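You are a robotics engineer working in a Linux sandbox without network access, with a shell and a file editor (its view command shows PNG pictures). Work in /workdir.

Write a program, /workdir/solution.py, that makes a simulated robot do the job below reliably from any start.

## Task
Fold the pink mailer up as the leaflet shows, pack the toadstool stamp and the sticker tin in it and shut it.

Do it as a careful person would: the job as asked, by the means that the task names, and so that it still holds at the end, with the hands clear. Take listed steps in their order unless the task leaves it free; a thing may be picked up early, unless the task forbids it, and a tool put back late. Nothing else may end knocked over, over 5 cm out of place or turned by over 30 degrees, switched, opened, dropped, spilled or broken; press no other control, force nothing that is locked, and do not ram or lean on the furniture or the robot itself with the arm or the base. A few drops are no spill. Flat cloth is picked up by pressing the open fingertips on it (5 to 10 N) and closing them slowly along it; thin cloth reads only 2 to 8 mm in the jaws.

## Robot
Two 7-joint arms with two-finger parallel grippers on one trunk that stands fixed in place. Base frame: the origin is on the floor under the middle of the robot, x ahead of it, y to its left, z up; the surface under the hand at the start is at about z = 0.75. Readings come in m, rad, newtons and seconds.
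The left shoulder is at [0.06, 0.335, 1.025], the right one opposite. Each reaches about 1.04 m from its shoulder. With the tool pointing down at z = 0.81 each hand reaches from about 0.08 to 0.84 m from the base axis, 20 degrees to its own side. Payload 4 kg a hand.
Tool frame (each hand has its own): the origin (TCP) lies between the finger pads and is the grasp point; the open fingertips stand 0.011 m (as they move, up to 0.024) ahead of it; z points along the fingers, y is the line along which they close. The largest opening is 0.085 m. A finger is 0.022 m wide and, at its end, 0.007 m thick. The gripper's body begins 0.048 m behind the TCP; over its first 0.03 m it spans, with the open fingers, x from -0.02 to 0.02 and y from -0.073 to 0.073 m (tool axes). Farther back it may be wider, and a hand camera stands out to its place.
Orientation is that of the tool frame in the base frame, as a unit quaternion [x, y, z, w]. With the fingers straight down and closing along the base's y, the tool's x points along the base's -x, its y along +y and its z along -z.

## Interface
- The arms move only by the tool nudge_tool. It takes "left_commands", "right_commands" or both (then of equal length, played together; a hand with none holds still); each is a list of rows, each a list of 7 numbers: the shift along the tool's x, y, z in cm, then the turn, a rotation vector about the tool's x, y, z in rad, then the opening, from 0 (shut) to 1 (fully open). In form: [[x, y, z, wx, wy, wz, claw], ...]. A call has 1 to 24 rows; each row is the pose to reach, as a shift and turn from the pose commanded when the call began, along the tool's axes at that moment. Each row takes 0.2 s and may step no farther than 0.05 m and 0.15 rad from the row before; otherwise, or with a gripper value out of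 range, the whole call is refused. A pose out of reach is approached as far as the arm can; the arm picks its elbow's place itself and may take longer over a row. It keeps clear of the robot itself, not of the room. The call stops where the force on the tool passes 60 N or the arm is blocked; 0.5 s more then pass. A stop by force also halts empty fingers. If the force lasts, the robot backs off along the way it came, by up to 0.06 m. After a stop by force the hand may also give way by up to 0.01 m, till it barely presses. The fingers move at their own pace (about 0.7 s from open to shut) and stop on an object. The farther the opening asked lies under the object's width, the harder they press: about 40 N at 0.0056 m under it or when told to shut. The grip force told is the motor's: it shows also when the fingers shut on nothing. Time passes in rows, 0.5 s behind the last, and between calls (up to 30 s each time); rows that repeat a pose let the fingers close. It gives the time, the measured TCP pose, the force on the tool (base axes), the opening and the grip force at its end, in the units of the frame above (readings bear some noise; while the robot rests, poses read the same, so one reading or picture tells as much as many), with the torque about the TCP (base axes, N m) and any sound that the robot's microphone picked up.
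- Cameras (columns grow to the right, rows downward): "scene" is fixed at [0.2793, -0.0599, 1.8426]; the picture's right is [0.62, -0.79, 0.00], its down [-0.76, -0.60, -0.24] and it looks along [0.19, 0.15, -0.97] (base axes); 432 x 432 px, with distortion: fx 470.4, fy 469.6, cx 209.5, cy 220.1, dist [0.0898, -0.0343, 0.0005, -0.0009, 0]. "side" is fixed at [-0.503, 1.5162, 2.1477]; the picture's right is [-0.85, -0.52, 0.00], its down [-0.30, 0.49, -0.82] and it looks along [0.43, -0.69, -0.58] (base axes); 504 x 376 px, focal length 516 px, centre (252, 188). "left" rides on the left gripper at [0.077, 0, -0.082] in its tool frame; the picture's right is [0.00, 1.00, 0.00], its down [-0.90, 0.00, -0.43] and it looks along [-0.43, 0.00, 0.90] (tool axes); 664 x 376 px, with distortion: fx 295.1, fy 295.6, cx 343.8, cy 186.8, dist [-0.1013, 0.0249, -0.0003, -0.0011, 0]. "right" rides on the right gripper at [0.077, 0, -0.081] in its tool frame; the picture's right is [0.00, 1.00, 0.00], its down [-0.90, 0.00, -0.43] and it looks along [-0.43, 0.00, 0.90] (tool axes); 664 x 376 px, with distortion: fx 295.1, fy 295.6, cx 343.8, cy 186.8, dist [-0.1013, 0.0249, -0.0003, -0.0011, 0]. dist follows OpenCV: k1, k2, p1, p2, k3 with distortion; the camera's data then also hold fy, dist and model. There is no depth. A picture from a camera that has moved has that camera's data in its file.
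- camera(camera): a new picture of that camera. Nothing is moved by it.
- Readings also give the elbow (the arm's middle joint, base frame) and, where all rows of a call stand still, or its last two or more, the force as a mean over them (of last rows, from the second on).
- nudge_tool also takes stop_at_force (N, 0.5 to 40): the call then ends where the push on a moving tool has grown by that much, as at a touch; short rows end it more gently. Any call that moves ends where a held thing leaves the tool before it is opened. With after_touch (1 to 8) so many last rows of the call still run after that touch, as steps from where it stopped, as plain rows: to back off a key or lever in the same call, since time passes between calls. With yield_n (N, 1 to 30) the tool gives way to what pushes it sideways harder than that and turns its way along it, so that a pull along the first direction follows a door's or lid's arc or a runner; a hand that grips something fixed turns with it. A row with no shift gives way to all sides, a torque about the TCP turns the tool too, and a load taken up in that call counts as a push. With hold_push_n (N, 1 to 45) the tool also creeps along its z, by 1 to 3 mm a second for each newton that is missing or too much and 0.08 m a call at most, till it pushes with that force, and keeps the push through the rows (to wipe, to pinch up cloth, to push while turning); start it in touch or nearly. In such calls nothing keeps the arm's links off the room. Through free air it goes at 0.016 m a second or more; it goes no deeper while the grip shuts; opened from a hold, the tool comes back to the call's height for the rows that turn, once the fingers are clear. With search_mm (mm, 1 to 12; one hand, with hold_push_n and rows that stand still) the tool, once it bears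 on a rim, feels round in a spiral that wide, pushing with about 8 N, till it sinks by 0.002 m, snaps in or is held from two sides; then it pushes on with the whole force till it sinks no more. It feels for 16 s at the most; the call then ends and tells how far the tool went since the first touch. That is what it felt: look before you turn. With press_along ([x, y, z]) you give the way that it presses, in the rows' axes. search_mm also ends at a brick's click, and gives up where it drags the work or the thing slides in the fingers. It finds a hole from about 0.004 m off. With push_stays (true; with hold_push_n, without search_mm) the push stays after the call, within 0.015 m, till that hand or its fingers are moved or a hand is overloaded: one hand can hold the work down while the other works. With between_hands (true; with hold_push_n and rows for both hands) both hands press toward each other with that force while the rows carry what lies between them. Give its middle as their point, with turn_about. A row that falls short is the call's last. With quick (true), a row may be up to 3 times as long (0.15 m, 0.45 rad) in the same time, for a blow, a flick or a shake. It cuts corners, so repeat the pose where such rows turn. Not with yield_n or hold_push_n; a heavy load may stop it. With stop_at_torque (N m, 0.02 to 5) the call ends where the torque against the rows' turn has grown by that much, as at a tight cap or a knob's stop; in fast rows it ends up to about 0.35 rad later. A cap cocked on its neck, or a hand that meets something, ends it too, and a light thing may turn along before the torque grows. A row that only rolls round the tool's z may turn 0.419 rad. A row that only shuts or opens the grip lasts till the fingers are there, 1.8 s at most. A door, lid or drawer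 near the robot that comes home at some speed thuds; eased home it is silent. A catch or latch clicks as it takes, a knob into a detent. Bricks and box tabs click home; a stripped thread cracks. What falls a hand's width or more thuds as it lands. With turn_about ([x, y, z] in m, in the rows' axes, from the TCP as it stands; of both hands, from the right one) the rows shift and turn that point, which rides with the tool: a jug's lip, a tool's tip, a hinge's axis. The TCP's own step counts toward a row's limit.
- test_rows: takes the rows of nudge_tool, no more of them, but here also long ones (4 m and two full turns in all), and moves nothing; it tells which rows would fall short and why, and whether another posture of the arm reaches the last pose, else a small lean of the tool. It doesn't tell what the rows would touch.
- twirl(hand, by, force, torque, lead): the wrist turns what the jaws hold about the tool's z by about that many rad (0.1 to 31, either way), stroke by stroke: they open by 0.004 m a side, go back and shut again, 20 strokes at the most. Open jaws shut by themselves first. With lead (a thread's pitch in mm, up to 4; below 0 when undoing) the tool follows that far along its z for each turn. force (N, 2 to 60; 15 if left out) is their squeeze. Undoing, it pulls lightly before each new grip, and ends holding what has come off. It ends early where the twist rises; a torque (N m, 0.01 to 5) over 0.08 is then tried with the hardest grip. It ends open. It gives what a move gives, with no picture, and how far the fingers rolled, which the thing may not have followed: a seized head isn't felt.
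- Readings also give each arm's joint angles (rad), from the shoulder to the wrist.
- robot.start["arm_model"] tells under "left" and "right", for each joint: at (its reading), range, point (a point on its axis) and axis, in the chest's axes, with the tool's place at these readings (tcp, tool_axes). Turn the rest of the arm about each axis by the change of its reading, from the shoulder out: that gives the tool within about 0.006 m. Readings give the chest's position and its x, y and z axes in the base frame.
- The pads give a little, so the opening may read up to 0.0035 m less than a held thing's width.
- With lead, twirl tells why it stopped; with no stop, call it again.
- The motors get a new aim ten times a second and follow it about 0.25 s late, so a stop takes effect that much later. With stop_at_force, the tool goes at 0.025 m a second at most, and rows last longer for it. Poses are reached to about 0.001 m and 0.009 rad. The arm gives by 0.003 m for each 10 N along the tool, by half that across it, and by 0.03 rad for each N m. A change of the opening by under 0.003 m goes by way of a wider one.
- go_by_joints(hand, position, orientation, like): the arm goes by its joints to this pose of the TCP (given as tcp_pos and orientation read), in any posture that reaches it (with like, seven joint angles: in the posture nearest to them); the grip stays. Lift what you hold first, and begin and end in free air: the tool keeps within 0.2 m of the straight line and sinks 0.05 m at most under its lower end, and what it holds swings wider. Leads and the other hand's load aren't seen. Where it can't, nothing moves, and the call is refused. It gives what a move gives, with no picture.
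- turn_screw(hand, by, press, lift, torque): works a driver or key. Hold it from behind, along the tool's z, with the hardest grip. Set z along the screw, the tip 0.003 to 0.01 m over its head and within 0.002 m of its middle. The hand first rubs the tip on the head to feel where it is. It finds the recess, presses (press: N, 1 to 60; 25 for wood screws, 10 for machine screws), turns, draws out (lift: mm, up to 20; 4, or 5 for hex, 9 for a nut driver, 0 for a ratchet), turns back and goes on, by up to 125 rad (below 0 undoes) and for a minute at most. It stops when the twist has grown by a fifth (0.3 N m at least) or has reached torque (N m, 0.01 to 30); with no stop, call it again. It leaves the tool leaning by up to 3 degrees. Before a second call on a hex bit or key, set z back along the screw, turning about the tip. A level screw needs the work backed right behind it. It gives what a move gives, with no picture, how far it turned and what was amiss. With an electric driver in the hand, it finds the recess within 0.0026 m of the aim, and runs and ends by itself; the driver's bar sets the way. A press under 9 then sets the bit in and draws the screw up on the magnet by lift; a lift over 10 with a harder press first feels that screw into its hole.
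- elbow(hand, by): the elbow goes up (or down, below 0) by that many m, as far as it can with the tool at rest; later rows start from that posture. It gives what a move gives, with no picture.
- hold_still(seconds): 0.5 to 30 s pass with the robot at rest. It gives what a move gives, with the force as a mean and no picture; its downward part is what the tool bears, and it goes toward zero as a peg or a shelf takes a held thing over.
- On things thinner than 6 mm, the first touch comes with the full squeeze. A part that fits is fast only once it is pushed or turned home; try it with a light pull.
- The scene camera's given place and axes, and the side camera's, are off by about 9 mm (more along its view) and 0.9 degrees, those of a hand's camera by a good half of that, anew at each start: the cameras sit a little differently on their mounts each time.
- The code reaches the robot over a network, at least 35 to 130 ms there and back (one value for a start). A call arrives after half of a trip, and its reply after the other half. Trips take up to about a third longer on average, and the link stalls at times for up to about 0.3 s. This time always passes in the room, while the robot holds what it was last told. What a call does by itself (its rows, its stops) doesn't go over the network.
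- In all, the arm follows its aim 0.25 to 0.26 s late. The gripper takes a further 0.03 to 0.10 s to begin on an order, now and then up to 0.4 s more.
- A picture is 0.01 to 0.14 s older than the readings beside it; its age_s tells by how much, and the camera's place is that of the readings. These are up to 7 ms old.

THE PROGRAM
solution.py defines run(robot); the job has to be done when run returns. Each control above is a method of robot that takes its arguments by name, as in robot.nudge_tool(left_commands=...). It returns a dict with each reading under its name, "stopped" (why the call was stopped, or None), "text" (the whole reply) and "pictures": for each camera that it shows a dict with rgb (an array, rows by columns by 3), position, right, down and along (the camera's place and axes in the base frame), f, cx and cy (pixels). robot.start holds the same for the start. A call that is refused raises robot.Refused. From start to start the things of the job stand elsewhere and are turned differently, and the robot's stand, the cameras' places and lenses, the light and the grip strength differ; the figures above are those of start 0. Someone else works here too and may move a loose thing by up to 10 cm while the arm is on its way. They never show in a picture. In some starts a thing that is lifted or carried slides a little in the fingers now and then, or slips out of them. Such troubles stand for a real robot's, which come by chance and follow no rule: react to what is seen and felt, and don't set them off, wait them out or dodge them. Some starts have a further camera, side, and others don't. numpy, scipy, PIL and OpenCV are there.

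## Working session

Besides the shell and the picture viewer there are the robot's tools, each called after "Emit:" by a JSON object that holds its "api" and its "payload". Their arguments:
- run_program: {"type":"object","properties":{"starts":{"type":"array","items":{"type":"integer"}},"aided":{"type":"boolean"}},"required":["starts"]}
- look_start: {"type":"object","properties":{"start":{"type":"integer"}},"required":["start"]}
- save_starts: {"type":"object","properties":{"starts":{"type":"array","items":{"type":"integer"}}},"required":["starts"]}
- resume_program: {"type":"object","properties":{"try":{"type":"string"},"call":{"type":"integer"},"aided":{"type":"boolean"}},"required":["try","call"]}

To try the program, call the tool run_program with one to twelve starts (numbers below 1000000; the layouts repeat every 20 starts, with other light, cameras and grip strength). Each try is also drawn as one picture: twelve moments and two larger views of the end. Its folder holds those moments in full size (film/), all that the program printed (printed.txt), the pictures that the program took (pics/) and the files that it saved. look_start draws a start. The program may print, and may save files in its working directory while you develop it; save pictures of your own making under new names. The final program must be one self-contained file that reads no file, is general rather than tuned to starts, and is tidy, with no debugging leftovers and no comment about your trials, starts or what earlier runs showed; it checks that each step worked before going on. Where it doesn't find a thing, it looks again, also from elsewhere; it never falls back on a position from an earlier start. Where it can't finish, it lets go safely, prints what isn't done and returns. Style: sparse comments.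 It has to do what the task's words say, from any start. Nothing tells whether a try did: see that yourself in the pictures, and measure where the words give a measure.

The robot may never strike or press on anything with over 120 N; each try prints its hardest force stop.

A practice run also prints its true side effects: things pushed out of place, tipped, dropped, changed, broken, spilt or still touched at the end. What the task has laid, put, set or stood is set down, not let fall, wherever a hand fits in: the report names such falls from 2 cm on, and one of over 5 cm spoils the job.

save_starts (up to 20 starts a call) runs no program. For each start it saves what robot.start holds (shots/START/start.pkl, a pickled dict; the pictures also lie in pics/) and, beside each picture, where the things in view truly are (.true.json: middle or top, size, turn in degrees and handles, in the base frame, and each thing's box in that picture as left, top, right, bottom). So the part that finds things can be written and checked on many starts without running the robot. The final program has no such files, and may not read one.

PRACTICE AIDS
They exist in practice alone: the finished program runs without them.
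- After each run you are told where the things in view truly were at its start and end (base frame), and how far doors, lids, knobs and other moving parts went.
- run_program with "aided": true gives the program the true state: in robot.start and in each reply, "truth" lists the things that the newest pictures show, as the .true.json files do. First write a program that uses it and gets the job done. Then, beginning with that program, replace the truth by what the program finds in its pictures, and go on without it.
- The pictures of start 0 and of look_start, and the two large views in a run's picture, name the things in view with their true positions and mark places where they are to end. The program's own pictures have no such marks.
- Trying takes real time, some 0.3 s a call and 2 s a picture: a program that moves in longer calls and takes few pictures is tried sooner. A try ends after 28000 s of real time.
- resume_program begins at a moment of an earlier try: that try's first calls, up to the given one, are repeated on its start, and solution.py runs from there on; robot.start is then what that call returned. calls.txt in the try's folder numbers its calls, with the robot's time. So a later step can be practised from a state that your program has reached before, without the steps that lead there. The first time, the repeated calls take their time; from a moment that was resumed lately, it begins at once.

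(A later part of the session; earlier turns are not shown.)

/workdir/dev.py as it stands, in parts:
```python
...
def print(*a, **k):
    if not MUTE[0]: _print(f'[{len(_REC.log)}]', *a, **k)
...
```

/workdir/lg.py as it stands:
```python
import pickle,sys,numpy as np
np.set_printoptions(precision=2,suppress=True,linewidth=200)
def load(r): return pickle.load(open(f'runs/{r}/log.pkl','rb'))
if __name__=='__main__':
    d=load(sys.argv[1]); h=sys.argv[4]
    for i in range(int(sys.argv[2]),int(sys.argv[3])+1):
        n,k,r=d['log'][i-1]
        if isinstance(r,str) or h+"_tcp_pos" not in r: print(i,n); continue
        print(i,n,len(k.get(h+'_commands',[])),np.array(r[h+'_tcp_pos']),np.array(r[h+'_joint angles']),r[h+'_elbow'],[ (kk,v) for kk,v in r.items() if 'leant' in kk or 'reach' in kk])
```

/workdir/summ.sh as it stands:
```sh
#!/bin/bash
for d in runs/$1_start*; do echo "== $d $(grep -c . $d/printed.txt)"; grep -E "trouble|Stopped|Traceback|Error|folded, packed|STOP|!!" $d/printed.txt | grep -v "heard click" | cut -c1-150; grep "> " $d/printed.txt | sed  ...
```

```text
truly, parts that move: pink mailer left lid wing turns from 90 (shut) to 0 (open) degrees: 0 at the start, 0 to 172 on the way, 90.3 at the end; pink mailer right inner wall turns from 90 (shut) to 0 (open) degrees: 0 at the start, 0 to 108.6 on the way, 98 at the end; pink mailer right back ear turns from 90 (shut) to 0 (open) degrees: 0 at the start, -33.3 to 166.5 on the way, 89.5 at the end; pink mailer right wall top turns from 90 (shut) to 0 (open) degrees: 0 at the start, -0.8 to 99 on the way, 81.2 at the end; pink mailer right outer wall turns from 90 (shut) to 0 (open) degrees: -0 at the start, -0.1 to 90.3 on the way, 89.6 at the end; pink mailer left back ear turns from 90 (shut) to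 0 (open) degrees: 0 at the start, -33.3 to 165.7 on the way, 89.5 at the end; pink mailer right lid wing turns from 90 (shut) to 0 (open) degrees: 0 at the start, 0 to 172 on the way, 90 at the end; pink mailer tuck flap turns from 90 (shut) to 0 (open) degrees: -0 at the start, -0.1 to 106.6 on the way, 89.3 at the end
 -1.6 -0.9] 528,80 4 t0 fw=86 lbe=90 llw=172 lwt=80 l=-6 rbe=90 rfe=90 riw=100 rlw=90 row=90 rwt=81 tf=1
[352] off l [131.   20.8 193.4] F [ 0.3 -0.1 -0.5] 526,81 4 t0 bw=90 fw=86 llw=91 lwt=80 l=-1 rbe=90 rfe=90 riw=100 rlw=90 row=90 rwt=81 tf=1
[358] SEEN 525,82 5 wall-=87 wall+=89 ear+-=90 ear++=77 wing+=89 outer+=88 top+=89 inner+=98 ear--=93 ear-+=85 wing-=90 outer-=87 top-=79 inner-=100 1.000
[358] > crease the tuck flap
[364] wall 9.5 l [ 84.8 -19.   30.8] F [-0.6 -0.1  3.4] 526,82 4 t0 bw=90 fw=86 lbe=90 lfe=90 liw=99 llw=91 low=90 lwt=81 rfe=89 riw=98 rwt=81
[366] tuck 3.2 r [ 12.1  59.2 186. ] F [-0.1 -0.2  0.8] 526,82 5 t0 bw=90 fw=86 lbe=90 lfe=90 liw=99 llw=91 low=90 lwt=81 l=-3 rlw=90 rwt=81
[367] 84 r [ 11.8  49.1 166.6] F [ 1.1 -2.6  1.1] 527,82 5 t0 bw=88 fw=86 lbe=90 lfe=90 liw=99 llw=91 low=90 lwt=81 l=-6 rlw=90 rwt=81 tf=90
[375] SEEN 526,83 5 wall-=87 wall+=87 tuck=44 ear+-=91 ear++=76 wing+=89 outer+=88 top+=89 inner+=97 ear--=93 ear-+=84 wing-=89 outer-=86 top-=79 inner-=100 1.000
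[375] > shut the lid
[383] held l [95.3 -7.2 58.7] F [ 1.1 -1.8 26.2] 526,82 5 t0 bw=88 fw=86 lbe=90 lfe=90 liw=98 llw=90 low=90 lwt=81 rlw=90 rwt=81 tf=45
[384] stays l [95.3 -7.1 58.6] F [ 1.9 -4.  30.8] 526,82 5 t0 bw=88 fw=86 lbe=90 lfe=90 liw=98 llw=90 low=90 lwt=81 rlw=90 rwt=81 tf=45
[386] in r [-24.   11.2 145.6] F [-0.  -0.2  3.5] 526,82 5 t0 bw=91 fw=86 lbe=90 lfe=90 liw=98 llw=90 low=90 lwt=81 l=14 rlw=90 rwt=81 tf=104
[387]   STOP stopped in row 13 (right hand): the held thing left the tool; the commanded pose is now the measured one
[388] in r [-24.2 -33.7  81.5] F [-0.7 -4.1  3.8] 527,82 5 t0 bw=91 fw=86 lbe=90 lfe=90 liw=98 llw=90 low=90 lwt=81 l=68 rlw=90 rwt=81 tf=106
[389] let r [-23.3 -52.9  70.7] F [1.1 2.1 2.2] 527,82 5 t0 fw=86 lbe=90 lfe=90 liw=98 llw=90 low=90 lwt=81 l=69 rfe=89 rlw=90 rwt=81 tf=101
[390] home r [-23.8 -58.2  58.7] F [-0.  -0.6  1.1] 527,82 5 t0 fw=86 lbe=90 lfe=90 liw=98 llw=90 low=90 lwt=81 l=90 rfe=89 rlw=90 rwt=81 tf=89
[391] square r [-23.9 -17.2  64. ] F [ 0.8 -4.1  0. ] 527,82 5 t0 bw=91 fw=88 lbe=90 lfe=90 liw=98 llw=90 low=90 lwt=81 l=90 rlw=90 rwt=81 tf=89
[392] off r [-23.7 -88.9 169.2] F [ 0.2  0.3 -0.1] 527,82 5 t0 bw=91 fw=88 lbe=90 lfe=90 liw=98 llw=90 low=90 lwt=81 l=90 rlw=90 rwt=81 tf=89
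[400] SEEN 528,82 5 wall-=86 wall+=90 lid=83 tuck=87 ear+-=90 ear++=76 wing+=90 outer+=88 top+=89 inner+=97 ear--=93 ear-+=85 wing-=90 outer-=86 top-=79 inner-=100 0.999
[400] The mailer is folded, packed and shut.

start 64: the program ran to its end; ended at 817 s after 440 calls; force stops 0; side effects: none; picture: runs/041_start64/film.png
truly, at the start (base frame, m): pink mailer middle [0.438, 0.11, 0.751], turned -86.0 degrees; toadstool stamp middle [0.602, 0.379, 0.759], turned 171.0 degrees; pink mailer inside top [0.442, 0.11, 0.753], turned -86.0 degrees; sticker tin middle [0.493, -0.228, 0.758], turned 48.0 degrees; pink mailer left inner wall middle [0.427, 0.292, 0.751], turned to 0.0 degrees (shut 90.0, open 0.0); pink mailer left wall top middle [0.429, 0.26, 0.751], turned to 0.0 degrees (shut 90.0, open 0.0); pink mailer left back ear middle [0.513, 0.223, 0.751], turned to 0.0 degrees (shut 90.0, open 0.0); pink mailer left outer wall middle [0.431, 0.227, 0.751], turned to -0.0 degrees (shut 90.0, open 0.0); pink mailer left lid wing middle [0.597, 0.218, 0.751], turned to 0.0 degrees (shut 90.0, open 0.0); pink mailer right inner wall middle [0.45, -0.073, 0.751], turned to 0.0 degrees (shut 90.0, open 0.0); pink mailer right wall top middle [0.448, -0.041, 0.751], turned to 0.0 degrees (shut 90.0, open 0.0); pink mailer right outer wall middle [0.446, -0.008, 0.751], turned to -0.0 degrees (shut 90.0, open 0.0); pink mailer left front ear middle [0.35, 0.213, 0.751], turned to -0.0 degrees (shut 90.0, open 0.0); pink mailer right back ear middle [0.526, 0.006, 0.751], turned to 0.0 degrees (shut 90.0, open 0.0); pink mailer right front ear middle [0.363, -0.004, 0.751], turned to -0.0 degrees (shut 90.0, open 0.0); pink mailer back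 wall middle [0.521, 0.115, 0.751], turned to -0.0 degrees (shut 90.0, open 0.0)
truly, at the end (base frame, m): pink mailer middle [0.532, 0.066, 0.751], turned -83.0 degrees; toadstool stamp middle [0.526, 0.116, 0.762], turned 8.0 degrees; sticker tin middle [0.53, 0.048, 0.761], turned 116.0 degrees; pink mailer right wall top middle [0.543, -0.018, 0.811], turned to 82.6 degrees (shut 90.0, open 0.0); pink mailer left wall top middle [0.521, 0.151, 0.811], turned to 81.6 degrees (shut 90.0, open 0.0); pink mailer right outer wall middle [0.544, -0.021, 0.781], turned to 89.6 degrees (shut 90.0, open 0.0); pink mailer right lid wing middle [0.542, -0.01, 0.788], turned to 90.2 degrees (shut 90.0, open 0.0); pink mailer right front ear middle [0.512, -0.022, 0.781], turned to 89.4 degrees (shut 90.0, open 0.0); pink mailer left outer wall middle [0.521, 0.154, 0.781], turned to 89.6 degrees (shut 90.0, open 0.0); pink mailer left back ear middle [0.55, 0.155, 0.779], turned to 89.5 degrees (shut 90.0, open 0.0); pink mailer right inner wall middle [0.543, -0.014, 0.782], turned to 96.6 degrees (shut 90.0, open 0.0); pink mailer left lid wing middle [0.523, 0.143, 0.788], turned to 90.0 degrees (shut 90.0, open 0.0); pink mailer left inner wall middle [0.522, 0.147, 0.783], turned to 97.6 degrees (shut 90.0, open 0.0); pink mailer right back ear middle [0.572, -0.014, 0.779], turned to 89.5 degrees (shut 90.0, open 0.0); pink mailer left front ear middle [0.49, 0.147, 0.781], turned to 89.4 degrees (shut 90.0, open 0.0); pink mailer lid middle [0.532, 0.066, 0.81], turned to 89.7 degrees (shut 90.0, open 0.0)
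truly, parts that move: pink mailer left inner wall turns from 90 (shut) to 0 (open) degrees: 0 at the start, 0 to 109.6 on the way, 97.6 at the end; pink mailer left wall top turns from 90 (shut) to 0 (open) degrees: 0 at the start, -0.8 to 99.1 on the way, 81.6 at the end; pink mailer left back ear turns from 90 (shut) to 0 (open) degrees: 0 at the start, -36.2 to 165.9 on the way, 89.5 at the end; pink mailer left outer wall turns from 90 (shut) to 0 (open) degrees: -0 at the start, -0.1 to 90.4 on the way, 89.6 at the end; pink mailer left lid wing turns from 90 (shut) to 0 (open) degrees: 0 at the start, 0 to 172 on the way, 90 at the end; pink mailer right inner wall turns from 90 (shut) to 0 (open) degrees: 0 at the start, 0 to 108.4 on the way, 96.6 at the end; pink mailer right wall top turns from 90 (shut) to 0 (open) degrees: 0 at the start, -0.9 to 99.3 on the way, 82.6 at the end; pink mailer right outer wall turns from 90 (shut) to 0 (open) degrees: -0 at the start, -0.1 to 90.3 on the way, 89.6 at the end
29,68 7 t0 bw=90 fw=86 lfe=90 liw=98 lwt=81 l=-1 rbe=90 rfe=90 riw=98 rlw=91 row=90 rwt=82
[391] swung l [39.7 44.9 99.6] F [ 1.2 -1.7 -0.3] 532,67 6 t0 fw=86 lbe=90 llw=172 lwt=81 l=-6 rbe=90 rfe=90 riw=98 rlw=90 row=90 rwt=82
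[392] off l [128.8  21.7 194.9] F [-0.4  0.8  0.3] 530,68 7 t0 bw=89 fw=86 llw=91 lwt=81 l=-2 rbe=90 rfe=90 riw=98 rlw=90 row=90 rwt=82
[398] SEEN 530,67 8 wall-=86 wall+=88 ear+-=90 ear++=87 wing+=88 outer+=89 top+=92 inner+=97 ear--=91 ear-+=77 wing-=93 outer-=89 top-=85 inner-=101 0.999
[398] > crease the tuck flap
[404] wall 9.5 l [ 85.1 -20.5  30.9] F [ 0.9 -1.3  5.6] 531,67 7 t0 bw=89 fw=86 lbe=90 lfe=90 liw=99 llw=91 low=90 lwt=81 rfe=89 riw=97 rwt=82
[406] tuck 2.6 r [ 12.7  59.4 186.6] F [-0.7  0.2 -0. ] 531,67 7 t0 bw=89 fw=86 lbe=90 lfe=90 liw=99 llw=91 low=90 lwt=81 l=-2 rlw=90 rwt=82
[407] 84 r [ 12.8  48.3 167. ] F [ 0.7 -1.9  1.6] 533,67 8 t0 bw=88 fw=86 lbe=90 lfe=90 liw=99 llw=91 low=90 lwt=81 l=-5 rlw=90 rwt=82 tf=89
[415] SEEN 533,68 8 wall-=86 wall+=87 tuck=48 ear+-=90 ear++=87 wing+=88 outer+=89 top+=92 inner+=96 ear--=90 ear-+=77 wing-=91 outer-=89 top-=84 inner-=101 0.997
[415] > shut the lid
[424] held l [95.  -6.9 58.7] F [ 0.4 -1.5 27.1] 532,67 7 t0 bw=88 fw=86 lbe=90 lfe=90 liw=98 llw=90 low=90 lwt=82 rlw=90 rwt=82 tf=44
[425] stays l [94.8 -6.9 58.6] F [ 1.5 -1.9 31.4] 532,67 7 t0 bw=88 fw=86 lbe=90 lfe=90 liw=98 llw=90 low=90 lwt=82 rlw=90 rwt=82 tf=44
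[427] in r [-24.1  10.5 145.4] F [-1.1  0.1  1.5] 532,67 7 t0 bw=90 fw=86 lbe=90 lfe=90 liw=98 llw=90 low=90 lwt=82 l=15 rlw=90 rwt=83 tf=103
[428] in r [-25.2 -35.   82.3] F [-2.3 -2.5  3.3] 532,67 7 t0 bw=91 fw=86 lbe=90 lfe=90 liw=98 llw=90 low=90 lwt=82 l=68 rlw=90 rwt=83 tf=106
[429] let r [-23.6 -53.   71.5] F [1.5 1.4 2.7] 532,67 7 t0 fw=86 lbe=90 lfe=90 liw=98 llw=90 low=90 lwt=82 l=69 rfe=89 rlw=90 rwt=83 tf=101
[430] home r [-24.5 -60.4  59.4] F [-1.1 -0.4  2.1] 532,66 7 t0 fw=86 lbe=90 lfe=90 liw=98 llw=90 low=90 lwt=82 l=90 rfe=89 rlw=90 rwt=83 tf=90
[431] square r [-24.2 -19.   63.6] F [ 0.6 -3.9  0.2] 532,66 7 t0 bw=91 fw=87 lbe=90 lfe=90 liw=98 llw=90 low=90 lwt=82 l=90 rlw=90 rwt=83 tf=90
[432] off r [-22.9 -90.5 169.4] F [-0.4  0.1  0.4] 532,66 7 t0 bw=91 fw=87 lbe=90 lfe=90 liw=98 llw=90 low=90 lwt=82 l=90 rlw=90 rwt=83 tf=90
[440] SEEN 533,66 8 wall-=85 wall+=89 lid=118 tuck=90 ear+-=90 ear++=85 wing+=90 outer+=90 top+=92 inner+=95 ear--=90 ear-+=76 wing-=90 outer-=87 top-=85 inner-=101 0.999
[440] The mailer is folded, packed and shut.

start 62: the program ran to its end; ended at 794 s after 430 calls; force stops 0; side effects: none; picture: runs/041_start62/film.png
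truly, at the start (base frame, m): pink mailer middle [0.409, 0.038, 0.751], turned -93.0 degrees; toadstool stamp middle [0.341, 0.289, 0.759], turned -164.0 degrees; pink mailer inside top [0.413, 0.038, 0.753], turned -93.0 degrees; sticker tin middle [0.55, -0.229, 0.758], turned -116.0 degrees; pink mailer right back ear middle [0.485, -0.074, 0.751], turned to 0.0 degrees (shut 90.0, open 0.0); pink mailer right inner wall middle [0.399, -0.145, 0.751], turned to 0.0 degrees (shut 90.0, open 0.0); pink mailer right lid wing middle [0.568, -0.068, 0.751], turned to 0.0 degrees (shut 90.0, open 0.0); pink mailer right wall top middle [0.401, -0.112, 0.751], turned to 0.0 degrees (shut 90.0, open 0.0); pink mailer right outer wall middle [0.403, -0.08, 0.751], turned to -0.0 degrees (shut 90.0, open 0.0); pink mailer back wall middle [0.492, 0.034, 0.751], turned to -0.0 degrees (shut 90.0, open 0.0); pink mailer lid middle [0.573, 0.03, 0.751], turned to -0.0 degrees (shut 90.0, open 0.0); pink mailer right front ear middle [0.322, -0.066, 0.751], turned to -0.0 degrees (shut 90.0, open 0.0); pink mailer left wall top middle [0.416, 0.189, 0.751], turned to 0.0 degrees (shut 90.0, open 0.0); pink mailer left inner wall middle [0.418, 0.221, 0.751], turned to 0.0 degrees (shut 90.0, open 0.0); pink mailer left outer wall middle [0.415, 0.156, 0.751], turned to -0.0 degrees (shut 90.0, open 0.0); pink mailer tuck flap middle [0.65, 0.026, 0.751], turned to -0.0 degrees (shut 90.0, open 0.0)
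truly, at the end (base frame, m): pink mailer middle [0.526, 0.072, 0.751], turned -85.0 degrees; toadstool stamp middle [0.524, 0.119, 0.762], turned 5.0 degrees; pink mailer inside top [0.53, 0.073, 0.753], turned -85.0 degrees; pink mailer right wall top middle [0.533, -0.013, 0.811], turned to 80.9 degrees (shut 90.0, open 0.0); pink mailer left wall top middle [0.518, 0.157, 0.811], turned to 82.2 degrees (shut 90.0, open 0.0); pink mailer right outer wall middle [0.533, -0.016, 0.781], turned to 89.6 degrees (shut 90.0, open 0.0); pink mailer right lid wing middle [0.535, -0.004, 0.788], turned to 90.5 degrees (shut 90.0, open 0.0); pink mailer left outer wall middle [0.518, 0.16, 0.781], turned to 89.5 degrees (shut 90.0, open 0.0); pink mailer right inner wall middle [0.533, -0.009, 0.783], turned to 98.3 degrees (shut 90.0, open 0.0); pink mailer right front ear middle [0.501, -0.016, 0.781], turned to 89.4 degrees (shut 90.0, open 0.0); pink mailer left back ear middle [0.548, 0.16, 0.78], turned to 89.5 degrees (shut 90.0, open 0.0); pink mailer left lid wing middle [0.521, 0.149, 0.788], turned to 90.3 degrees (shut 90.0, open 0.0); pink mailer left inner wall middle [0.518, 0.153, 0.782], turned to 97.1 degrees (shut 90.0, open 0.0); pink mailer left front ear middle [0.486, 0.154, 0.781], turned to 89.4 degrees (shut 90.0, open 0.0); pink mailer lid middle [0.528, 0.072, 0.809], turned to 92.1 degrees (shut 90.0, open 0.0); pink mailer back wall middle [0.579, 0.077, 0.781], turned to 89.4 degrees (shut 90.0, open 0.0)
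truly, parts that move: pink mailer right back ear turns from 90 (shut) to 0 (open) degrees: 0 at the start, -33.7 to 167.6 on the way, 89.5 at the end; pink mailer right inner wall turns from 90 (shut) to 0 (open) degrees: 0 at the start, 0 to 109.7 on the way, 98.3 at the end; pink mailer right lid wing turns from 90 (shut) to 0 (open) degrees: 0 at the start, 0 to 172 on the way, 90.5 at the end; pink mailer right wall top turns from 90 (shut) to 0 (open) degrees: 0 at the start, -1 to 99 on the way, 80.9 at the end; pink mailer right outer wall turns from 90 (shut) to 0 (open) degrees: -0 at the start, -0.1 to 90.4 on the way, 89.6 at the end; pink mailer back wall turns from 90 (shut) to 0 (open) degrees: -0 at the start, -0 to 151 on the way, 89.4 at the end; pink mailer lid turns from 90 (shut) to 0 (open) degrees: -0 at the start, -5.8 to 92.1 on the way, 92.1 at the end; pink mailer right front ear turns from 90 (shut) to 0 (open) degrees: -0 at the start, -36.6 to 171.1 on the way, 89.4 at the end
 fw=86 lfe=90 liw=98 lwt=81 l=-1 rbe=90 rfe=90 riw=99 rlw=91 row=90 rwt=81
[382] swung l [ 39.9  44.9 102. ] F [ 1.4 -1.3 -0.1] 527,70 4 t1 fw=86 lbe=90 llw=172 lwt=81 l=-6 rbe=90 rfe=90 riw=100 rlw=90 row=90 rwt=81 tf=1
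[383] off l [130.9  22.  192.8] F [-0.1 -0.3  0.6] 524,73 5 t0 bw=91 fw=86 llw=91 lwt=81 l=-1 rbe=90 rfe=90 riw=100 rlw=90 row=90 rwt=81 tf=1
[389] SEEN 523,73 5 wall-=88 wall+=89 ear+-=88 ear++=84 wing+=87 outer+=89 top+=84 inner+=101 ear--=92 ear-+=78 wing-=89 outer-=87 top-=88 inner-=97 0.999
[389] > crease the tuck flap
[395] wall 9.7 l [ 85.2 -19.8  32.1] F [ 0.3 -1.   4.1] 524,73 5 t0 bw=91 fw=86 lbe=90 lfe=90 liw=98 llw=90 low=90 lwt=82 l=-1 rfe=90 riw=98 rwt=81
[397] tuck 2.9 r [ 12.5  59.6 186.5] F [-0.4 -0.8 -0.1] 525,73 5 t0 bw=91 fw=86 lbe=90 lfe=90 liw=98 llw=90 low=90 lwt=82 l=-4 rlw=90 rwt=81
[398] 84 r [ 12.   49.1 166.6] F [ 1.1 -2.1  1.4] 526,73 6 t0 bw=88 fw=86 lbe=90 lfe=90 liw=98 llw=90 low=90 lwt=82 l=-5 rlw=90 rwt=81 tf=89
[407] SEEN 525,73 5 wall-=87 wall+=86 tuck=46 ear+-=87 ear++=83 wing+=88 outer+=89 top+=85 inner+=101 ear--=92 ear-+=78 wing-=89 outer-=88 top-=88 inner-=96 0.998
[407] > shut the lid
[415] held l [93.9 -6.6 59.1] F [ 1.8 -2.3 27.8] 525,73 5 t0 bw=88 fw=86 lbe=90 lfe=90 liw=97 llw=90 low=90 lwt=82 rlw=90 rwt=81 tf=44
[416] stays l [93.8 -6.6 59. ] F [ 2.1 -3.1 30.9] 525,73 5 t0 bw=88 fw=86 lbe=90 lfe=90 liw=97 llw=90 low=90 lwt=82 rlw=90 rwt=81 tf=44
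[418] in r [-24.8  11.7 146. ] F [-1.8  1.5  1.2] 525,73 5 t0 bw=89 fw=86 lbe=90 lfe=90 liw=97 llw=90 low=90 lwt=82 l=17 rlw=90 rwt=81 tf=101
[419] in r [-24.  -32.8  81.4] F [-1.8 -1.2  2.7] 526,73 5 t0 fw=86 lbe=90 lfe=90 liw=97 llw=90 low=90 lwt=82 l=71 rfe=89 rlw=90 rwt=81 tf=103
[420] let r [-22.3 -50.5  70.2] F [0.5 2.8 2.2] 526,73 5 t0 fw=83 lbe=90 lfe=91 liw=97 llw=90 low=90 lwt=82 l=72 rfe=89 rlw=90 rwt=81 tf=96
[421] home r [-23.7 -59.2  58.6] F [-0.5  0.7  1.7] 526,73 5 t0 fw=83 lbe=90 lfe=91 liw=97 llw=90 low=90 lwt=82 l=92 rfe=89 rlw=90 rwt=81 tf=87
[422] square r [-24.1 -18.   63.9] F [ 0.5 -3.8 -0.1] 526,73 5 t0 bw=89 fw=86 lbe=90 lfe=91 liw=97 llw=90 low=90 lwt=82 l=92 rlw=90 rwt=81 tf=87
[423] off r [-23.6 -88.2 169.8] F [0.3 0.2 0. ] 526,72 5 t0 bw=89 fw=86 lbe=90 lfe=91 liw=97 llw=90 low=90 lwt=82 l=92 rlw=90 rwt=81 tf=87
[430] SEEN 525,72 5 wall-=88 wall+=86 lid=85 tuck=90 ear+-=85 ear++=84 wing+=91 outer+=89 top+=84 inner+=101 ear--=92 ear-+=78 wing-=91 outer-=88 top-=89 inner-=96 0.999
[430] The mailer is folded, packed and shut.

start 70: the program ran to its end; ended at 766 s after 414 calls; force stops 0; side effects: none; picture: runs/041_start70/film.png
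truly, at the start (base frame, m): pink mailer middle [0.426, -0.073, 0.751], turned -62.0 degrees; toadstool stamp middle [0.423, 0.341, 0.759], turned -160.0 degrees; pink mailer inside top [0.43, -0.071, 0.753], turned -62.0 degrees; sticker tin middle [0.355, -0.299, 0.758], turned -161.0 degrees; pink mailer right inner wall middle [0.511, -0.235, 0.751], turned to 0.0 degrees (shut 90.0, open 0.0); pink mailer right wall top middle [0.496, -0.206, 0.751], turned to 0.0 degrees (shut 90.0, open 0.0); pink mailer right outer wall middle [0.481, -0.177, 0.751], turned to -0.0 degrees (shut 90.0, open 0.0); pink mailer right front ear middle [0.404, -0.207, 0.751], turned to -0.0 degrees (shut 90.0, open 0.0); pink mailer right back ear middle [0.549, -0.131, 0.751], turned to 0.0 degrees (shut 90.0, open 0.0); pink mailer left lid wing middle [0.526, 0.091, 0.751], turned to 0.0 degrees (shut 90.0, open 0.0); pink mailer left back ear middle [0.448, 0.061, 0.751], turned to 0.0 degrees (shut 90.0, open 0.0); pink mailer front wall middle [0.353, -0.112, 0.751], turned to 0.0 degrees (shut 90.0, open 0.0); pink mailer left inner wall middle [0.341, 0.089, 0.751], turned to 0.0 degrees (shut 90.0, open 0.0); pink mailer right lid wing middle [0.618, -0.083, 0.751], turned to 0.0 degrees (shut 90.0, open 0.0); pink mailer back wall middle [0.5, -0.034, 0.751], turned to -0.0 degrees (shut 90.0, open 0.0); pink mailer left wall top middle [0.356, 0.06, 0.751], turned to 0.0 degrees (shut 90.0, open 0.0)
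truly, at the end (base frame, m): pink mailer middle [0.534, 0.068, 0.751], turned -83.0 degrees; toadstool stamp middle [0.528, 0.112, 0.762], turned 9.0 degrees; pink mailer inside top [0.538, 0.068, 0.753], turned -83.0 degrees; sticker tin middle [0.532, 0.049, 0.761], turned -92.0 degrees; pink mailer right wall top middle [0.545, -0.017, 0.811], turned to 82.7 degrees (shut 90.0, open 0.0); pink mailer left wall top middle [0.523, 0.152, 0.811], turned to 81.1 degrees (shut 90.0, open 0.0); pink mailer right outer wall middle [0.545, -0.02, 0.781], turned to 89.6 degrees (shut 90.0, open 0.0); pink mailer right lid wing middle [0.544, -0.009, 0.788], turned to 90.8 degrees (shut 90.0, open 0.0); pink mailer right front ear middle [0.513, -0.021, 0.781], turned to 89.4 degrees (shut 90.0, open 0.0); pink mailer left outer wall middle [0.522, 0.155, 0.781], turned to 89.6 degrees (shut 90.0, open 0.0); pink mailer left back ear middle [0.552, 0.156, 0.779], turned to 89.5 degrees (shut 90.0, open 0.0); pink mailer right inner wall middle [0.544, -0.013, 0.782], turned to 96.5 degrees (shut 90.0, open 0.0); pink mailer left lid wing middle [0.524, 0.144, 0.788], turned to 90.7 degrees (shut 90.0, open 0.0); pink mailer left inner wall middle [0.523, 0.148, 0.783], turned to 98.1 degrees (shut 90.0, open 0.0); pink mailer right back ear middle [0.574, -0.013, 0.779], turned to 89.5 degrees (shut 90.0, open 0.0); pink mailer left front ear middle [0.491, 0.148, 0.781], turned to 89.5 degrees (shut 90.0, open 0.0)
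truly, parts that move: pink mailer right inner wall turns from 90 (shut) to 0 (open) degrees: 0 at the start, 0 to 99.8 on the way, 96.5 at the end; pink mailer right wall top turns from 90 (shut) to 0 (open) degrees: 0 at the start, -0.9 to 99 on the way, 82.7 at the end; pink mailer right outer wall turns from 90 (shut) to 0 (open) degrees: -0 at the start, -0.1 to 90.4 on the way, 89.6 at the end; pink mailer right front ear turns from 90 (shut) to 0 (open) degrees: -0 at the start, -35.1 to 170.1 on the way, 89.4 at the end; pink mailer right back ear turns from 90 (shut) to 0 (open) degrees: 0 at the start, -31.8 to 165.5 on the way, 89.5 at the end; pink mailer left lid wing turns from 90 (shut) to 0 (open) degrees: 0 at the start, 0 to 172 on the way, 90.7 at the end; pink mailer left back ear turns from 90 (shut) to 0 (open) degrees: 0 at the start, -31.8 to 164.5 on the way, 89.5 at the end; pink mailer front wall turns from 90 (shut) to 0 (open) degrees: 0 at the start, 0 to 151.5 on the way, 86.1 at the end
,68 7 t0 bw=90 fw=86 lfe=90 liw=99 lwt=81 l=-1 rbe=90 rfe=90 riw=98 rlw=91 row=90 rwt=82
[366] swung l [ 39.4  45.3 100.5] F [ 1.6 -1.5  0.3] 532,67 6 t0 fw=86 lbe=90 llw=172 lwt=81 l=-6 rbe=90 rfe=90 riw=98 rlw=91 row=90 rwt=82
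[367] off l [130.4  21.3 193. ] F [ 0.2 -0.3  0.2] 531,67 7 t0 bw=89 fw=86 llw=91 lwt=81 l=-2 rbe=90 rfe=90 riw=98 rlw=91 row=90 rwt=82
[373] SEEN 530,68 8 wall-=85 wall+=89 ear+-=91 ear++=79 wing+=92 outer+=89 top+=89 inner+=99 ear--=90 ear-+=84 wing-=91 outer-=88 top-=86 inner-=99 1.000
[373] > crease the tuck flap
[379] wall 9.7 l [ 84.4 -21.3  30.8] F [-0.  -2.   5.6] 531,67 8 t0 bw=89 fw=86 lbe=90 lfe=90 liw=100 llw=91 low=90 lwt=81 rfe=89 riw=97 rwt=82
[381] tuck 2.8 r [ 12.1  59.8 185.9] F [0.  0.  0.9] 532,67 8 t0 bw=89 fw=86 lbe=90 lfe=90 liw=100 llw=91 low=90 lwt=81 rlw=91 rwt=82
[382] 84 r [ 11.4  48.3 166.9] F [ 0.8 -2.7  1. ] 534,67 8 t0 bw=89 fw=86 lbe=90 lfe=90 liw=100 llw=91 low=90 lwt=81 l=-5 rlw=91 rwt=82 tf=88
[390] SEEN 533,68 8 wall-=85 wall+=87 tuck=47 ear+-=91 ear++=79 wing+=92 outer+=88 top+=89 inner+=99 ear--=90 ear-+=84 wing-=91 outer-=88 top-=86 inner-=99 0.998
[390] > shut the lid
[398] held l [94. -8. 59.] F [ 0.2 -3.  25.6] 533,68 8 t0 bw=89 fw=86 lbe=90 lfe=90 liw=98 llw=91 low=90 lwt=81 l=-1 rlw=91 rwt=82 tf=44
[399] stays l [93.8 -7.9 59. ] F [ 1.9 -4.1 30.7] 533,68 8 t0 bw=89 fw=86 lbe=90 lfe=90 liw=98 llw=91 low=90 lwt=81 l=-1 rlw=91 rwt=82 tf=44
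[401] in r [-23.4  11.1 147.1] F [-0.6  0.3  2.9] 533,68 8 t0 bw=91 fw=86 lbe=90 lfe=90 liw=98 llw=91 low=90 lwt=81 l=14 rlw=91 rwt=83 tf=101
[402] in r [-25.1 -33.7  81.6] F [-1.5 -2.4  2.7] 533,68 8 t0 bw=91 fw=86 lbe=90 lfe=90 liw=98 llw=91 low=90 lwt=81 l=68 rlw=91 rwt=83 tf=105
[403] let r [-22.1 -51.9  72. ] F [1.6 1.8 2.6] 533,68 7 t0 fw=86 lbe=90 lfe=90 liw=98 llw=91 low=90 lwt=81 l=68 rfe=89 rlw=91 rwt=83 tf=101
[404] home r [-22.1 -59.8  59.7] F [-0.5 -0.5  1. ] 534,68 7 t0 fw=86 lbe=90 lfe=90 liw=98 llw=91 low=90 lwt=81 l=90 rfe=89 rlw=91 rwt=83 tf=90
[405] square r [-23.6 -18.1  64.9] F [-0.3 -3.5 -0.4] 534,68 7 t0 bw=91 fw=86 lbe=90 lfe=90 liw=98 llw=91 low=90 lwt=81 l=90 rlw=91 rwt=83 tf=90
[406] off r [-22.7 -89.4 170.6] F [-0.4 -0.6  0.4] 534,68 7 t0 bw=91 fw=86 lbe=90 lfe=90 liw=98 llw=91 low=90 lwt=81 l=90 rlw=91 rwt=83 tf=90
[414] SEEN 533,68 8 wall-=85 wall+=89 lid=120 tuck=90 ear+-=91 ear++=79 wing+=90 outer+=88 top+=90 inner+=99 ear--=90 ear-+=84 wing-=90 outer-=88 top-=86 inner-=99 1.000
[414] The mailer is folded, packed and shut.

start 72: the program ran to its end; ended at 862 s after 458 calls; force stops 0; side effects: none; picture: runs/041_start72/film.png
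truly, at the start (base frame, m): pink mailer middle [0.412, -0.001, 0.751], turned -147.0 degrees; toadstool stamp middle [0.385, 0.283, 0.759], turned -92.0 degrees; pink mailer inside top [0.414, -0.005, 0.753], turned -147.0 degrees; sticker tin middle [0.51, -0.404, 0.758], turned 15.0 degrees; pink mailer left front ear middle [0.458, 0.126, 0.751], turned to -0.0 degrees (shut 90.0, open 0.0); pink mailer left inner wall middle [0.565, 0.099, 0.751], turned to 0.0 degrees (shut 90.0, open 0.0); pink mailer left wall top middle [0.538, 0.081, 0.751], turned to 0.0 degrees (shut 90.0, open 0.0); pink mailer left outer wall middle [0.51, 0.063, 0.751], turned to -0.0 degrees (shut 90.0, open 0.0); pink mailer front wall middle [0.366, 0.068, 0.751], turned to 0.0 degrees (shut 90.0, open 0.0); pink mailer right lid wing middle [0.42, -0.193, 0.751], turned to 0.0 degrees (shut 90.0, open 0.0); pink mailer tuck flap middle [0.545, -0.204, 0.751], turned to -0.0 degrees (shut 90.0, open 0.0); pink mailer left back ear middle [0.547, -0.01, 0.751], turned to 0.0 degrees (shut 90.0, open 0.0); pink mailer lid middle [0.502, -0.139, 0.751], turned to -0.0 degrees (shut 90.0, open 0.0); pink mailer right back ear middle [0.366, -0.129, 0.751], turned to 0.0 degrees (shut 90.0, open 0.0); pink mailer back wall middle [0.458, -0.071, 0.751], turned to -0.0 degrees (shut 90.0, open 0.0); pink mailer right front ear middle [0.276, 0.007, 0.751], turned to -0.0 degrees (shut 90.0, open 0.0)
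truly, at the end (base frame, m): pink mailer middle [0.531, 0.072, 0.751], turned -86.0 degrees; toadstool stamp middle [0.527, 0.118, 0.762], turned -175.0 degrees; pink mailer inside top [0.535, 0.072, 0.753], turned -86.0 degrees; sticker tin middle [0.529, 0.056, 0.761], turned 80.0 degrees; pink mailer right wall top middle [0.537, -0.013, 0.811], turned to 81.2 degrees (shut 90.0, open 0.0); pink mailer left wall top middle [0.525, 0.157, 0.811], turned to 82.1 degrees (shut 90.0, open 0.0); pink mailer right outer wall middle [0.537, -0.016, 0.781], turned to 89.6 degrees (shut 90.0, open 0.0); pink mailer left outer wall middle [0.524, 0.16, 0.781], turned to 89.6 degrees (shut 90.0, open 0.0); pink mailer right lid wing middle [0.537, -0.004, 0.787], turned to 90.7 degrees (shut 90.0, open 0.0); pink mailer left lid wing middle [0.526, 0.149, 0.787], turned to 90.8 degrees (shut 90.0, open 0.0); pink mailer left back ear middle [0.554, 0.159, 0.779], turned to 89.5 degrees (shut 90.0, open 0.0); pink mailer right inner wall middle [0.536, -0.009, 0.783], turned to 98.0 degrees (shut 90.0, open 0.0); pink mailer left inner wall middle [0.525, 0.153, 0.782], turned to 97.2 degrees (shut 90.0, open 0.0); pink mailer right front ear middle [0.506, -0.015, 0.78], turned to 89.5 degrees (shut 90.0, open 0.0); pink mailer right back ear middle [0.566, -0.011, 0.779], turned to 89.5 degrees (shut 90.0, open 0.0); pink mailer left front ear middle [0.494, 0.155, 0.78], turned to 89.5 degrees (shut 90.0, open 0.0)
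truly, parts that move: pink mailer left front ear turns from 90 (shut) to 0 (open) degrees: -0 at the start, -36.6 to 169 on the way, 89.5 at the end; pink mailer left inner wall turns from 90 (shut) to 0 (open) degrees: 0 at the start, 0 to 108.7 on the way, 97.2 at the end; pink mailer left wall top turns from 90 (shut) to 0 (open) degrees: 0 at the start, -0.8 to 99 on the way, 82.1 at the end; pink mailer left outer wall turns from 90 (shut) to 0 (open) degrees: -0 at the start, -0.1 to 90.4 on the way, 89.6 at the end; pink mailer front wall turns from 90 (shut) to 0 (open) degrees: 0 at the start, 0 to 152 on the way, 89.3 at the end; pink mailer right lid wing turns from 90 (shut) to 0 (open) degrees: 0 at the start, 0 to 172 on the way, 90.7 at the end; pink mailer tuck flap turns from 90 (shut) to 0 (open) degrees: -0 at the start, -0 to 112.9 on the way, 88.6 at the end; pink mailer left back ear turns from 90 (shut) to 0 (open) degrees: 0 at the start, -33.1 to 165.8 on the way, 89.5 at the end
hing left the tool; the commanded pose is now the measured one
[409] off r [-25.3 -89.4 166.8] F [ 0.2  0.5 -0.8] 529,73 4 t0 bw=91 fw=91 lbe=90 lfe=90 liw=98 llw=91 low=90 lwt=82 l=48 rlw=91 rwt=81 tf=57
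[416] SEEN 530,73 4 wall-=88 wall+=89 lid=50 tuck=54 ear+-=90 ear++=84 wing+=96 outer+=87 top+=77 inner+=99 ear--=94 ear-+=84 wing-=78 outer-=86 top-=84 inner-=101 0.999
[416] > raise the lid
[424] held l [94.3 -7.4 59.1] F [ 0.8 -2.4 25.9] 529,73 4 t0 bw=91 fw=91 lbe=90 lfe=90 liw=97 llw=91 low=90 lwt=82 l=48 rlw=91 rwt=81 tf=57
[425] stays l [94.3 -7.4 59. ] F [ 2.9 -4.4 30.6] 529,73 4 t0 bw=91 fw=91 lbe=90 lfe=90 liw=97 llw=91 low=90 lwt=82 l=48 rlw=91 rwt=81 tf=57
[427] raised r [ -5.2  59.3 191.4] F [-0.1 -0.3  0.2] 530,73 4 t0 bw=91 fw=91 lbe=90 lfe=90 liw=97 llw=91 low=90 lwt=82 l=-20 rlw=91 rwt=81 tf=39
[428] off r [ -4. -36. 230.] F [ 0.  -0.7 -0.4] 530,73 4 t0 bw=91 fw=91 lbe=90 lfe=90 liw=97 llw=91 low=90 lwt=82 l=-4 rlw=91 rwt=81 tf=45
[435] SEEN 531,73 4 wall-=88 wall+=90 tuck=44 ear+-=90 ear++=84 wing+=90 outer+=88 top+=78 inner+=99 ear--=94 ear-+=84 wing-=89 outer-=87 top-=84 inner-=101 0.995
[435] > shut the lid
[443] held l [94.8 -8.3 59. ] F [ 1.  -1.5 25.9] 530,73 4 t0 bw=91 fw=91 lbe=90 lfe=90 liw=97 llw=91 low=90 lwt=82 l=-4 rlw=91 rwt=81 tf=45
[444] stays l [94.8 -8.2 59. ] F [ 2.1 -2.9 30.5] 530,73 4 t0 bw=91 fw=91 lbe=90 lfe=90 liw=97 llw=91 low=90 lwt=82 l=-4 rlw=91 rwt=81 tf=45
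[446] in r [-23.6  10.8 142.4] F [-1.7 -1.1  2.6] 530,72 4 t0 bw=91 fw=91 lbe=90 lfe=90 liw=97 llw=91 low=90 lwt=82 l=18 rlw=91 rwt=81 tf=106
[447] in r [-24.4 -32.2  79. ] F [-1.1 -2.5  2.2] 530,72 4 t0 bw=91 fw=91 lbe=90 lfe=90 liw=97 llw=91 low=90 lwt=82 l=71 rlw=91 rwt=81 tf=113
[448] let r [-23.9 -52.4  70.4] F [0.9 1.8 1.7] 530,72 4 t0 fw=91 lbe=90 lfe=90 liw=97 llw=91 low=90 lwt=82 l=70 rfe=90 rlw=91 rwt=81 tf=104
[449] home r [-24.5 -58.5  57.7] F [ 0.7 -0.9  1.9] 530,72 4 t0 fw=89 lbe=90 lfe=90 liw=97 llw=91 low=90 lwt=82 l=91 rfe=90 rlw=91 rwt=81 tf=89
[450] square r [-24.5 -16.7  61.7] F [ 0.7 -3.   0.4] 531,72 4 t0 bw=91 fw=89 lbe=90 lfe=90 liw=97 llw=91 low=90 lwt=82 l=91 rlw=91 rwt=81 tf=89
[451] off r [-24.  -88.6 166.7] F [-0.4 -0.2  0. ] 531,72 4 t0 bw=91 fw=89 lbe=90 lfe=90 liw=97 llw=91 low=90 lwt=82 l=91 rlw=91 rwt=81 tf=89
[458] SEEN 533,72 4 wall-=87 wall+=91 lid=103 tuck=77 ear+-=89 ear++=85 wing+=83 outer+=88 top+=78 inner+=99 ear--=93 ear-+=84 wing-=90 outer-=86 top-=84 inner-=101 0.999
[458] The mailer is folded, packed and shut.
```

```bash
cd /workdir && ./summ.sh 041; for r in 72 77; do echo == $r; grep -m1 -A16 "> shut the lid" runs/041_start$r/printed.txt | cut -c1-230 | sed -E 's/ (lbe|lfe|rbe|rfe|liw|riw|low|row|lwt|rwt|llw|rlw)=[-0-9]+//g'; done; cat showlooks.py | head -50
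```

```text
== runs/041_start62 156
[303]   STOP stopped in row 4 (left hand): the held thing left the tool; the commanded pose is now the measured one
[430] The mailer is folded, packed and shut.
== runs/041_start64 161
[24]   STOP stopped in row 3 (left hand): the held thing left the tool; the commanded pose is now the measured one
[24] trouble when trying to move the toadstool stamp out of the way: stopped in row 3 (left hand): the held thing left the tool; the commanded pose is
[440] The mailer is folded, packed and shut.
      2 move the toadstool stamp out of the way
== runs/041_start66 148
[242]   STOP stopped in row 8 (right hand): the held thing left the tool; the commanded pose is now the measured one
[387]   STOP stopped in row 13 (right hand): the held thing left the tool; the commanded pose is now the measured one
[400] The mailer is folded, packed and shut.
== runs/041_start70 150
[414] The mailer is folded, packed and shut.
== runs/041_start72 167
[23] trouble when trying to move the toadstool stamp out of the way: the toadstool stamp is not in the fingers
[408]   STOP stopped in row 3 (right hand): the held thing left the tool; the commanded pose is now the measured one
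[458] The mailer is folded, packed and shut.
      2 move the toadstool stamp out of the way
== runs/041_start77 170
[415]   STOP stopped in row 3 (right hand): the held thing left the tool; the commanded pose is now the measured one
[465] The mailer is folded, packed and shut.
== runs/041_start78 124
[370] Stopped: the mailer cannot be made out. Not done: pack the stamp and the tin, shut the lid.
      2 fold the right ears in
== runs/041_start79 144
[277]   STOP stopped in row 4 (left hand): the held thing left the tool; the commanded pose is now the measured one
[404] The mailer is folded, packed and shut.
== 72
[392] > shut the lid
[400] held l [93.7 -7.1 59.2] F [ 1.  -2.6 27.6] 529,74 4 t0 bw=89 fw=86 tf=44
[401] stays l [93.6 -7.1 59.1] F [ 1.7 -3.4 31.5] 529,73 4 t0 bw=89 fw=86 tf=44
[403] in r [-24.3  11.3 145.7] F [-2.3  0.2  2.2] 529,73 4 t0 bw=91 fw=86 l=14 tf=103
[404] in r [-21.9 -31.8  95.5] F [ 2.7 -4.5 16.5] 529,73 4 t0 bw=91 fw=86 l=51 tf=100
[405] let r [-23.5 -53.7  71.1] F [0.9 1.3 1.5] 529,73 4 t0 fw=86 l=69 tf=57
[406] home r [-24.2 -58.8  64.7] F [-1.  -0.4  7.6] 529,73 4 t0 fw=86 l=85 tf=42
[407] square r [-23.8 -20.2  64.9] F [ 0.3 -6.2  2.9] 529,73 4 t0 bw=91 fw=91 l=81 tf=78
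[408]   STOP stopped in row 3 (right hand): the held thing left the tool; the commanded pose is now the measured one
[409] off r [-25.3 -89.4 166.8] F [ 0.2  0.5 -0.8] 529,73 4 t0 bw=91 fw=91 l=48 tf=57
[416] SEEN 530,73 4 wall-=88 wall+=89 lid=50 tuck=54 ear+-=90 ear++=84 wing+=96 outer+=87 top+=77 inner+=99 ear--=94 ear-+=84 wing-=78 outer-=86 top-=84 inner-=101 0.999
[416] > raise the lid
[424] held l [94.3 -7.4 59.1] F [ 0.8 -2.4 25.9] 529,73 4 t0 bw=91 fw=91 l=48 tf=57
[425] stays l [94.3 -7.4 59. ] F [ 2.9 -4.4 30.6] 529,73 4 t0 bw=91 fw=91 l=48 tf=57
[427] raised r [ -5.2  59.3 191.4] F [-0.1 -0.3  0.2] 530,73 4 t0 bw=91 fw=91 l=-20 tf=39
[428] off r [ -4. -36. 230.] F [ 0.  -0.7 -0.4] 530,73 4 t0 bw=91 fw=91 l=-4 tf=45
[435] SEEN 531,73 4 wall-=88 wall+=90 tuck=44 ear+-=90 ear++=84 wing+=90 outer+=88 top+=78 inner+=99 ear--=94 ear-+=84 wing-=89 outer-=87 top-=84 inner-=101 0.995
== 77
[399] > shut the lid
[407] held l [93.8 -7.5 59.1] F [ 0.5 -2.4 26.3] 525,74 1 t0 bw=87 fw=86 tf=45
[408] stays l [93.7 -7.4 59. ] F [ 1.1 -3.6 30.2] 525,74 1 t0 bw=87 fw=86 tf=45
[410] in r [-23.7  10.8 147.2] F [-1.3  1.1  1.3] 525,74 1 t0 bw=91 fw=86 l=14 tf=101
[411] in r [-22.  -35.2  93.9] F [ 2.8 -4.3 12.7] 525,74 1 t0 fw=86 l=53 tf=95
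[412] let r [-23.5 -53.5  70.8] F [1.  1.9 1.5] 525,74 1 t0 fw=86 l=69 tf=55
[413] home r [-24.6 -58.1  64. ] F [-0.3 -0.7  7.7] 525,74 1 t0 fw=86 l=85 tf=40
[414] square r [-23.3 -20.   65.7] F [-0.2 -6.3  3. ] 526,74 1 t0 bw=91 fw=90 l=80 tf=77
[415]   STOP stopped in row 3 (right hand): the held thing left the tool; the commanded pose is now the measured one
[416] off r [-23.9 -88.9 168.4] F [ 0.5 -0.8  1.2] 526,74 1 t0 bw=91 fw=90 l=47 tf=55
[423] SEEN 525,74 1 wall-=87 wall+=89 lid=50 tuck=51 ear+-=91 ear++=79 wing+=96 outer+=89 top+=87 inner+=100 ear--=91 ear-+=83 wing-=95 outer-=89 top-=86 inner-=100 0.997
[423] > raise the lid
[431] held l [93.8 -7.5 58.9] F [ 0.6 -2.4 27.6] 526,73 1 t0 bw=91 fw=90 l=47 tf=55
[432] stays l [93.7 -7.5 58.9] F [ 2.1 -3.2 30.9] 526,73 1 t0 bw=91 fw=90 l=47 tf=55
[434] raised r [ -3.4  63.7 191.1] F [ 0.3 -0.1  0. ] 526,73 1 t0 bw=91 fw=90 l=-22 tf=38
[435] off r [ -3.  -36.8 232. ] F [-0.3 -0.6  0.5] 526,73 1 t0 bw=91 fw=90 l=-5 tf=44
[442] SEEN 526,73 1 wall-=87 wall+=90 tuck=44 ear+-=91 ear++=79 wing+=88 outer+=88 top+=87 inner+=100 ear--=91 ear-+=84 wing-=89 outer-=89 top-=86 inner-=100 0.996
import sys,cv2,numpy as np
from lg import load
def looks(d):
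    L=d['log']; out=[]
    for i in range(len(L)-2):
        if all(L[i+j][0]=='camera' and L[i+j][1]['camera']==c for j,c in enumerate(('scene','right','left'))): out.append(i)
    return out
if __name__=='__main__':
    d=load(sys.argv[1]); ls=looks(d); print([i+3 for i in ls])
    rows=[]
    for k in map(int,sys.argv[2:]):
        i=ls[k]; P=[d['log'][i+j][2]['pictures'][c]['rgb'] for j,c in enumerate(('scene','right','left'))]
        rows.append(np.hstack([cv2.resize(P[0],(376,376),interpolation=cv2.INTER_AREA),P[1],P[2]]))
    cv2.imwrite('v/a.png',np.vstack(rows)[...,::-1])
```

```bash
cd /workdir && python3 - <<'E'
from lg import load
import numpy as np
for run,i in (('041_start72',404),('041_start77',411),('041_start72',447)):
    d=load(run); n,k,r=d['log'][i-1]
    print(run,n,{a:(len(b) if isinstance(b,list) else b) for a,b in k.items()})
    for a,b in r.items():
        if a not in('truth','pictures','text') and not a.startswith('left'): print('  ',a,b)
    print('  last row',np.round(k['right_commands'][-1],3))
    print('  dt',r['time']-d['log'][i-2][2]['time'])
    print('  ',[(t['name'][12:],t['now']) for t in r['truth'] if 'now' in t])
E
```

```text
041_start72 nudge_tool {'right_commands': 13}
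   stopped None
   time 743.8
   right_tcp_pos [0.4871, 0.081, 0.8589]
   right_orientation [0.558, 0.729, 0.396, -0.03]
   right_force [-4.3, -3.1, 16.5]
   right_wrist_torque [0.06, -1.17, -0.04]
   right_grip_width 0.0577
   right_grip_force 26.7
   right_joint angles [0.206, 0.756, -0.604, 2.075, -0.148, -0.361, 1.485]
   right_elbow [0.3407, -0.2793, 1.3333]
   right joints allow a turn about the tool's z of [6.283, -4.189]
   chest position [-0.001, -0.0005, 1.0245]
   chest axes [[1.0, 0.0, 0.0011], [0.0, 1.0, 0.0003], [-0.0011, -0.0003, 1.0]]
  last row [-4.01 -4.94  5.64 -0.49 -0.   -0.34  0.43]
  dt 3.2999999999999545
   [('tuck flap', 99.8), ('left lid wing', 90.8), ('left wall top', 81.7), ('left outer wall', 90.4), ('left inner wall', 97.6), ('lid', 50.6), ('left front ear', 90.0), ('left back ear', 90.0), ('front wall', 86.3), ('right lid wing', 90.8), ('right wall top', 81.1), ('back wall', 91.3)]
041_start77 nudge_tool {'right_commands': 13}
   stopped None
   time 753.5
   right_tcp_pos [0.4805, 0.0847, 0.8572]
   right_orientation [0.586, 0.709, 0.391, -0.021]
   right_force [-4.3, -2.8, 12.7]
   right_wrist_torque [-0.03, -0.85, -0.07]
   right_grip_width 0.0597
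   right_grip_force 20.3
   right_joint angles [0.298, 0.728, -0.543, 2.091, -0.25, -0.398, 1.454]
   right_elbow [0.3274, -0.2575, 1.3409]
   right joints allow a turn about the tool's z of [6.283, -4.363]
   chest position [-0.0012, -0.0002, 1.0248]
   chest axes [[1.0, 0.0, 0.001], [0.0, 1.0, 0.0003], [-0.001, -0.0003, 1.0]]
  last row [-4.09 -5.07  5.76 -0.49 -0.   -0.34  0.43]
  dt 3.3999999999999773
   [('tuck flap', 94.8), ('left lid wing', 90.2), ('left wall top', 82.1), ('left outer wall', 90.4), ('left inner wall', 97.1), ('lid', 52.9), ('left front ear', 90.1), ('left back ear', 90.0), ('front wall', 86.2), ('right lid wing', 90.5), ('right wall top', 82.3), ('right front ear', 89.4)]
041_start72 nudge_tool {'right_commands': 13}
   stopped None
   time 841.8
   right_tcp_pos [0.4883, 0.0806, 0.8454]
   right_orientation [0.569, 0.728, 0.378, -0.044]
   right_force [-2.6, 0.9, 2.2]
   right_wrist_torque [0.03, 0.03, 0.05]
   right_grip_width 0.0361
   right_grip_force 2.5
   right_joint angles [0.169, 0.798, -0.648, 2.044, -0.25, -0.316, 1.593]
   right_elbow [0.3574, -0.2868, 1.3217]
   right joints allow a turn about the tool's z of [6.283, -4.189]
   chest position [-0.0006, -0.0001, 1.0248]
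   chest axes [[1.0, 0.0, 0.0007], [0.0, 1.0, 0.0001], [-0.0007, -0.0001, 1.0]]
  last row [-4.   -4.92  5.63 -0.49  0.   -0.34  0.43]
  dt 3.7999999999999545
   [('left wall top', 82.0), ('tuck flap', 112.9), ('left lid wing', 90.8), ('lid', 70.7), ('left outer wall', 90.4), ('left inner wall', 97.2), ('left front ear', 90.0), ('front wall', 91.0), ('left back ear', 90.0), ('right lid wing', 90.7), ('right wall top', 81.2), ('back wall', 91.1)]
```

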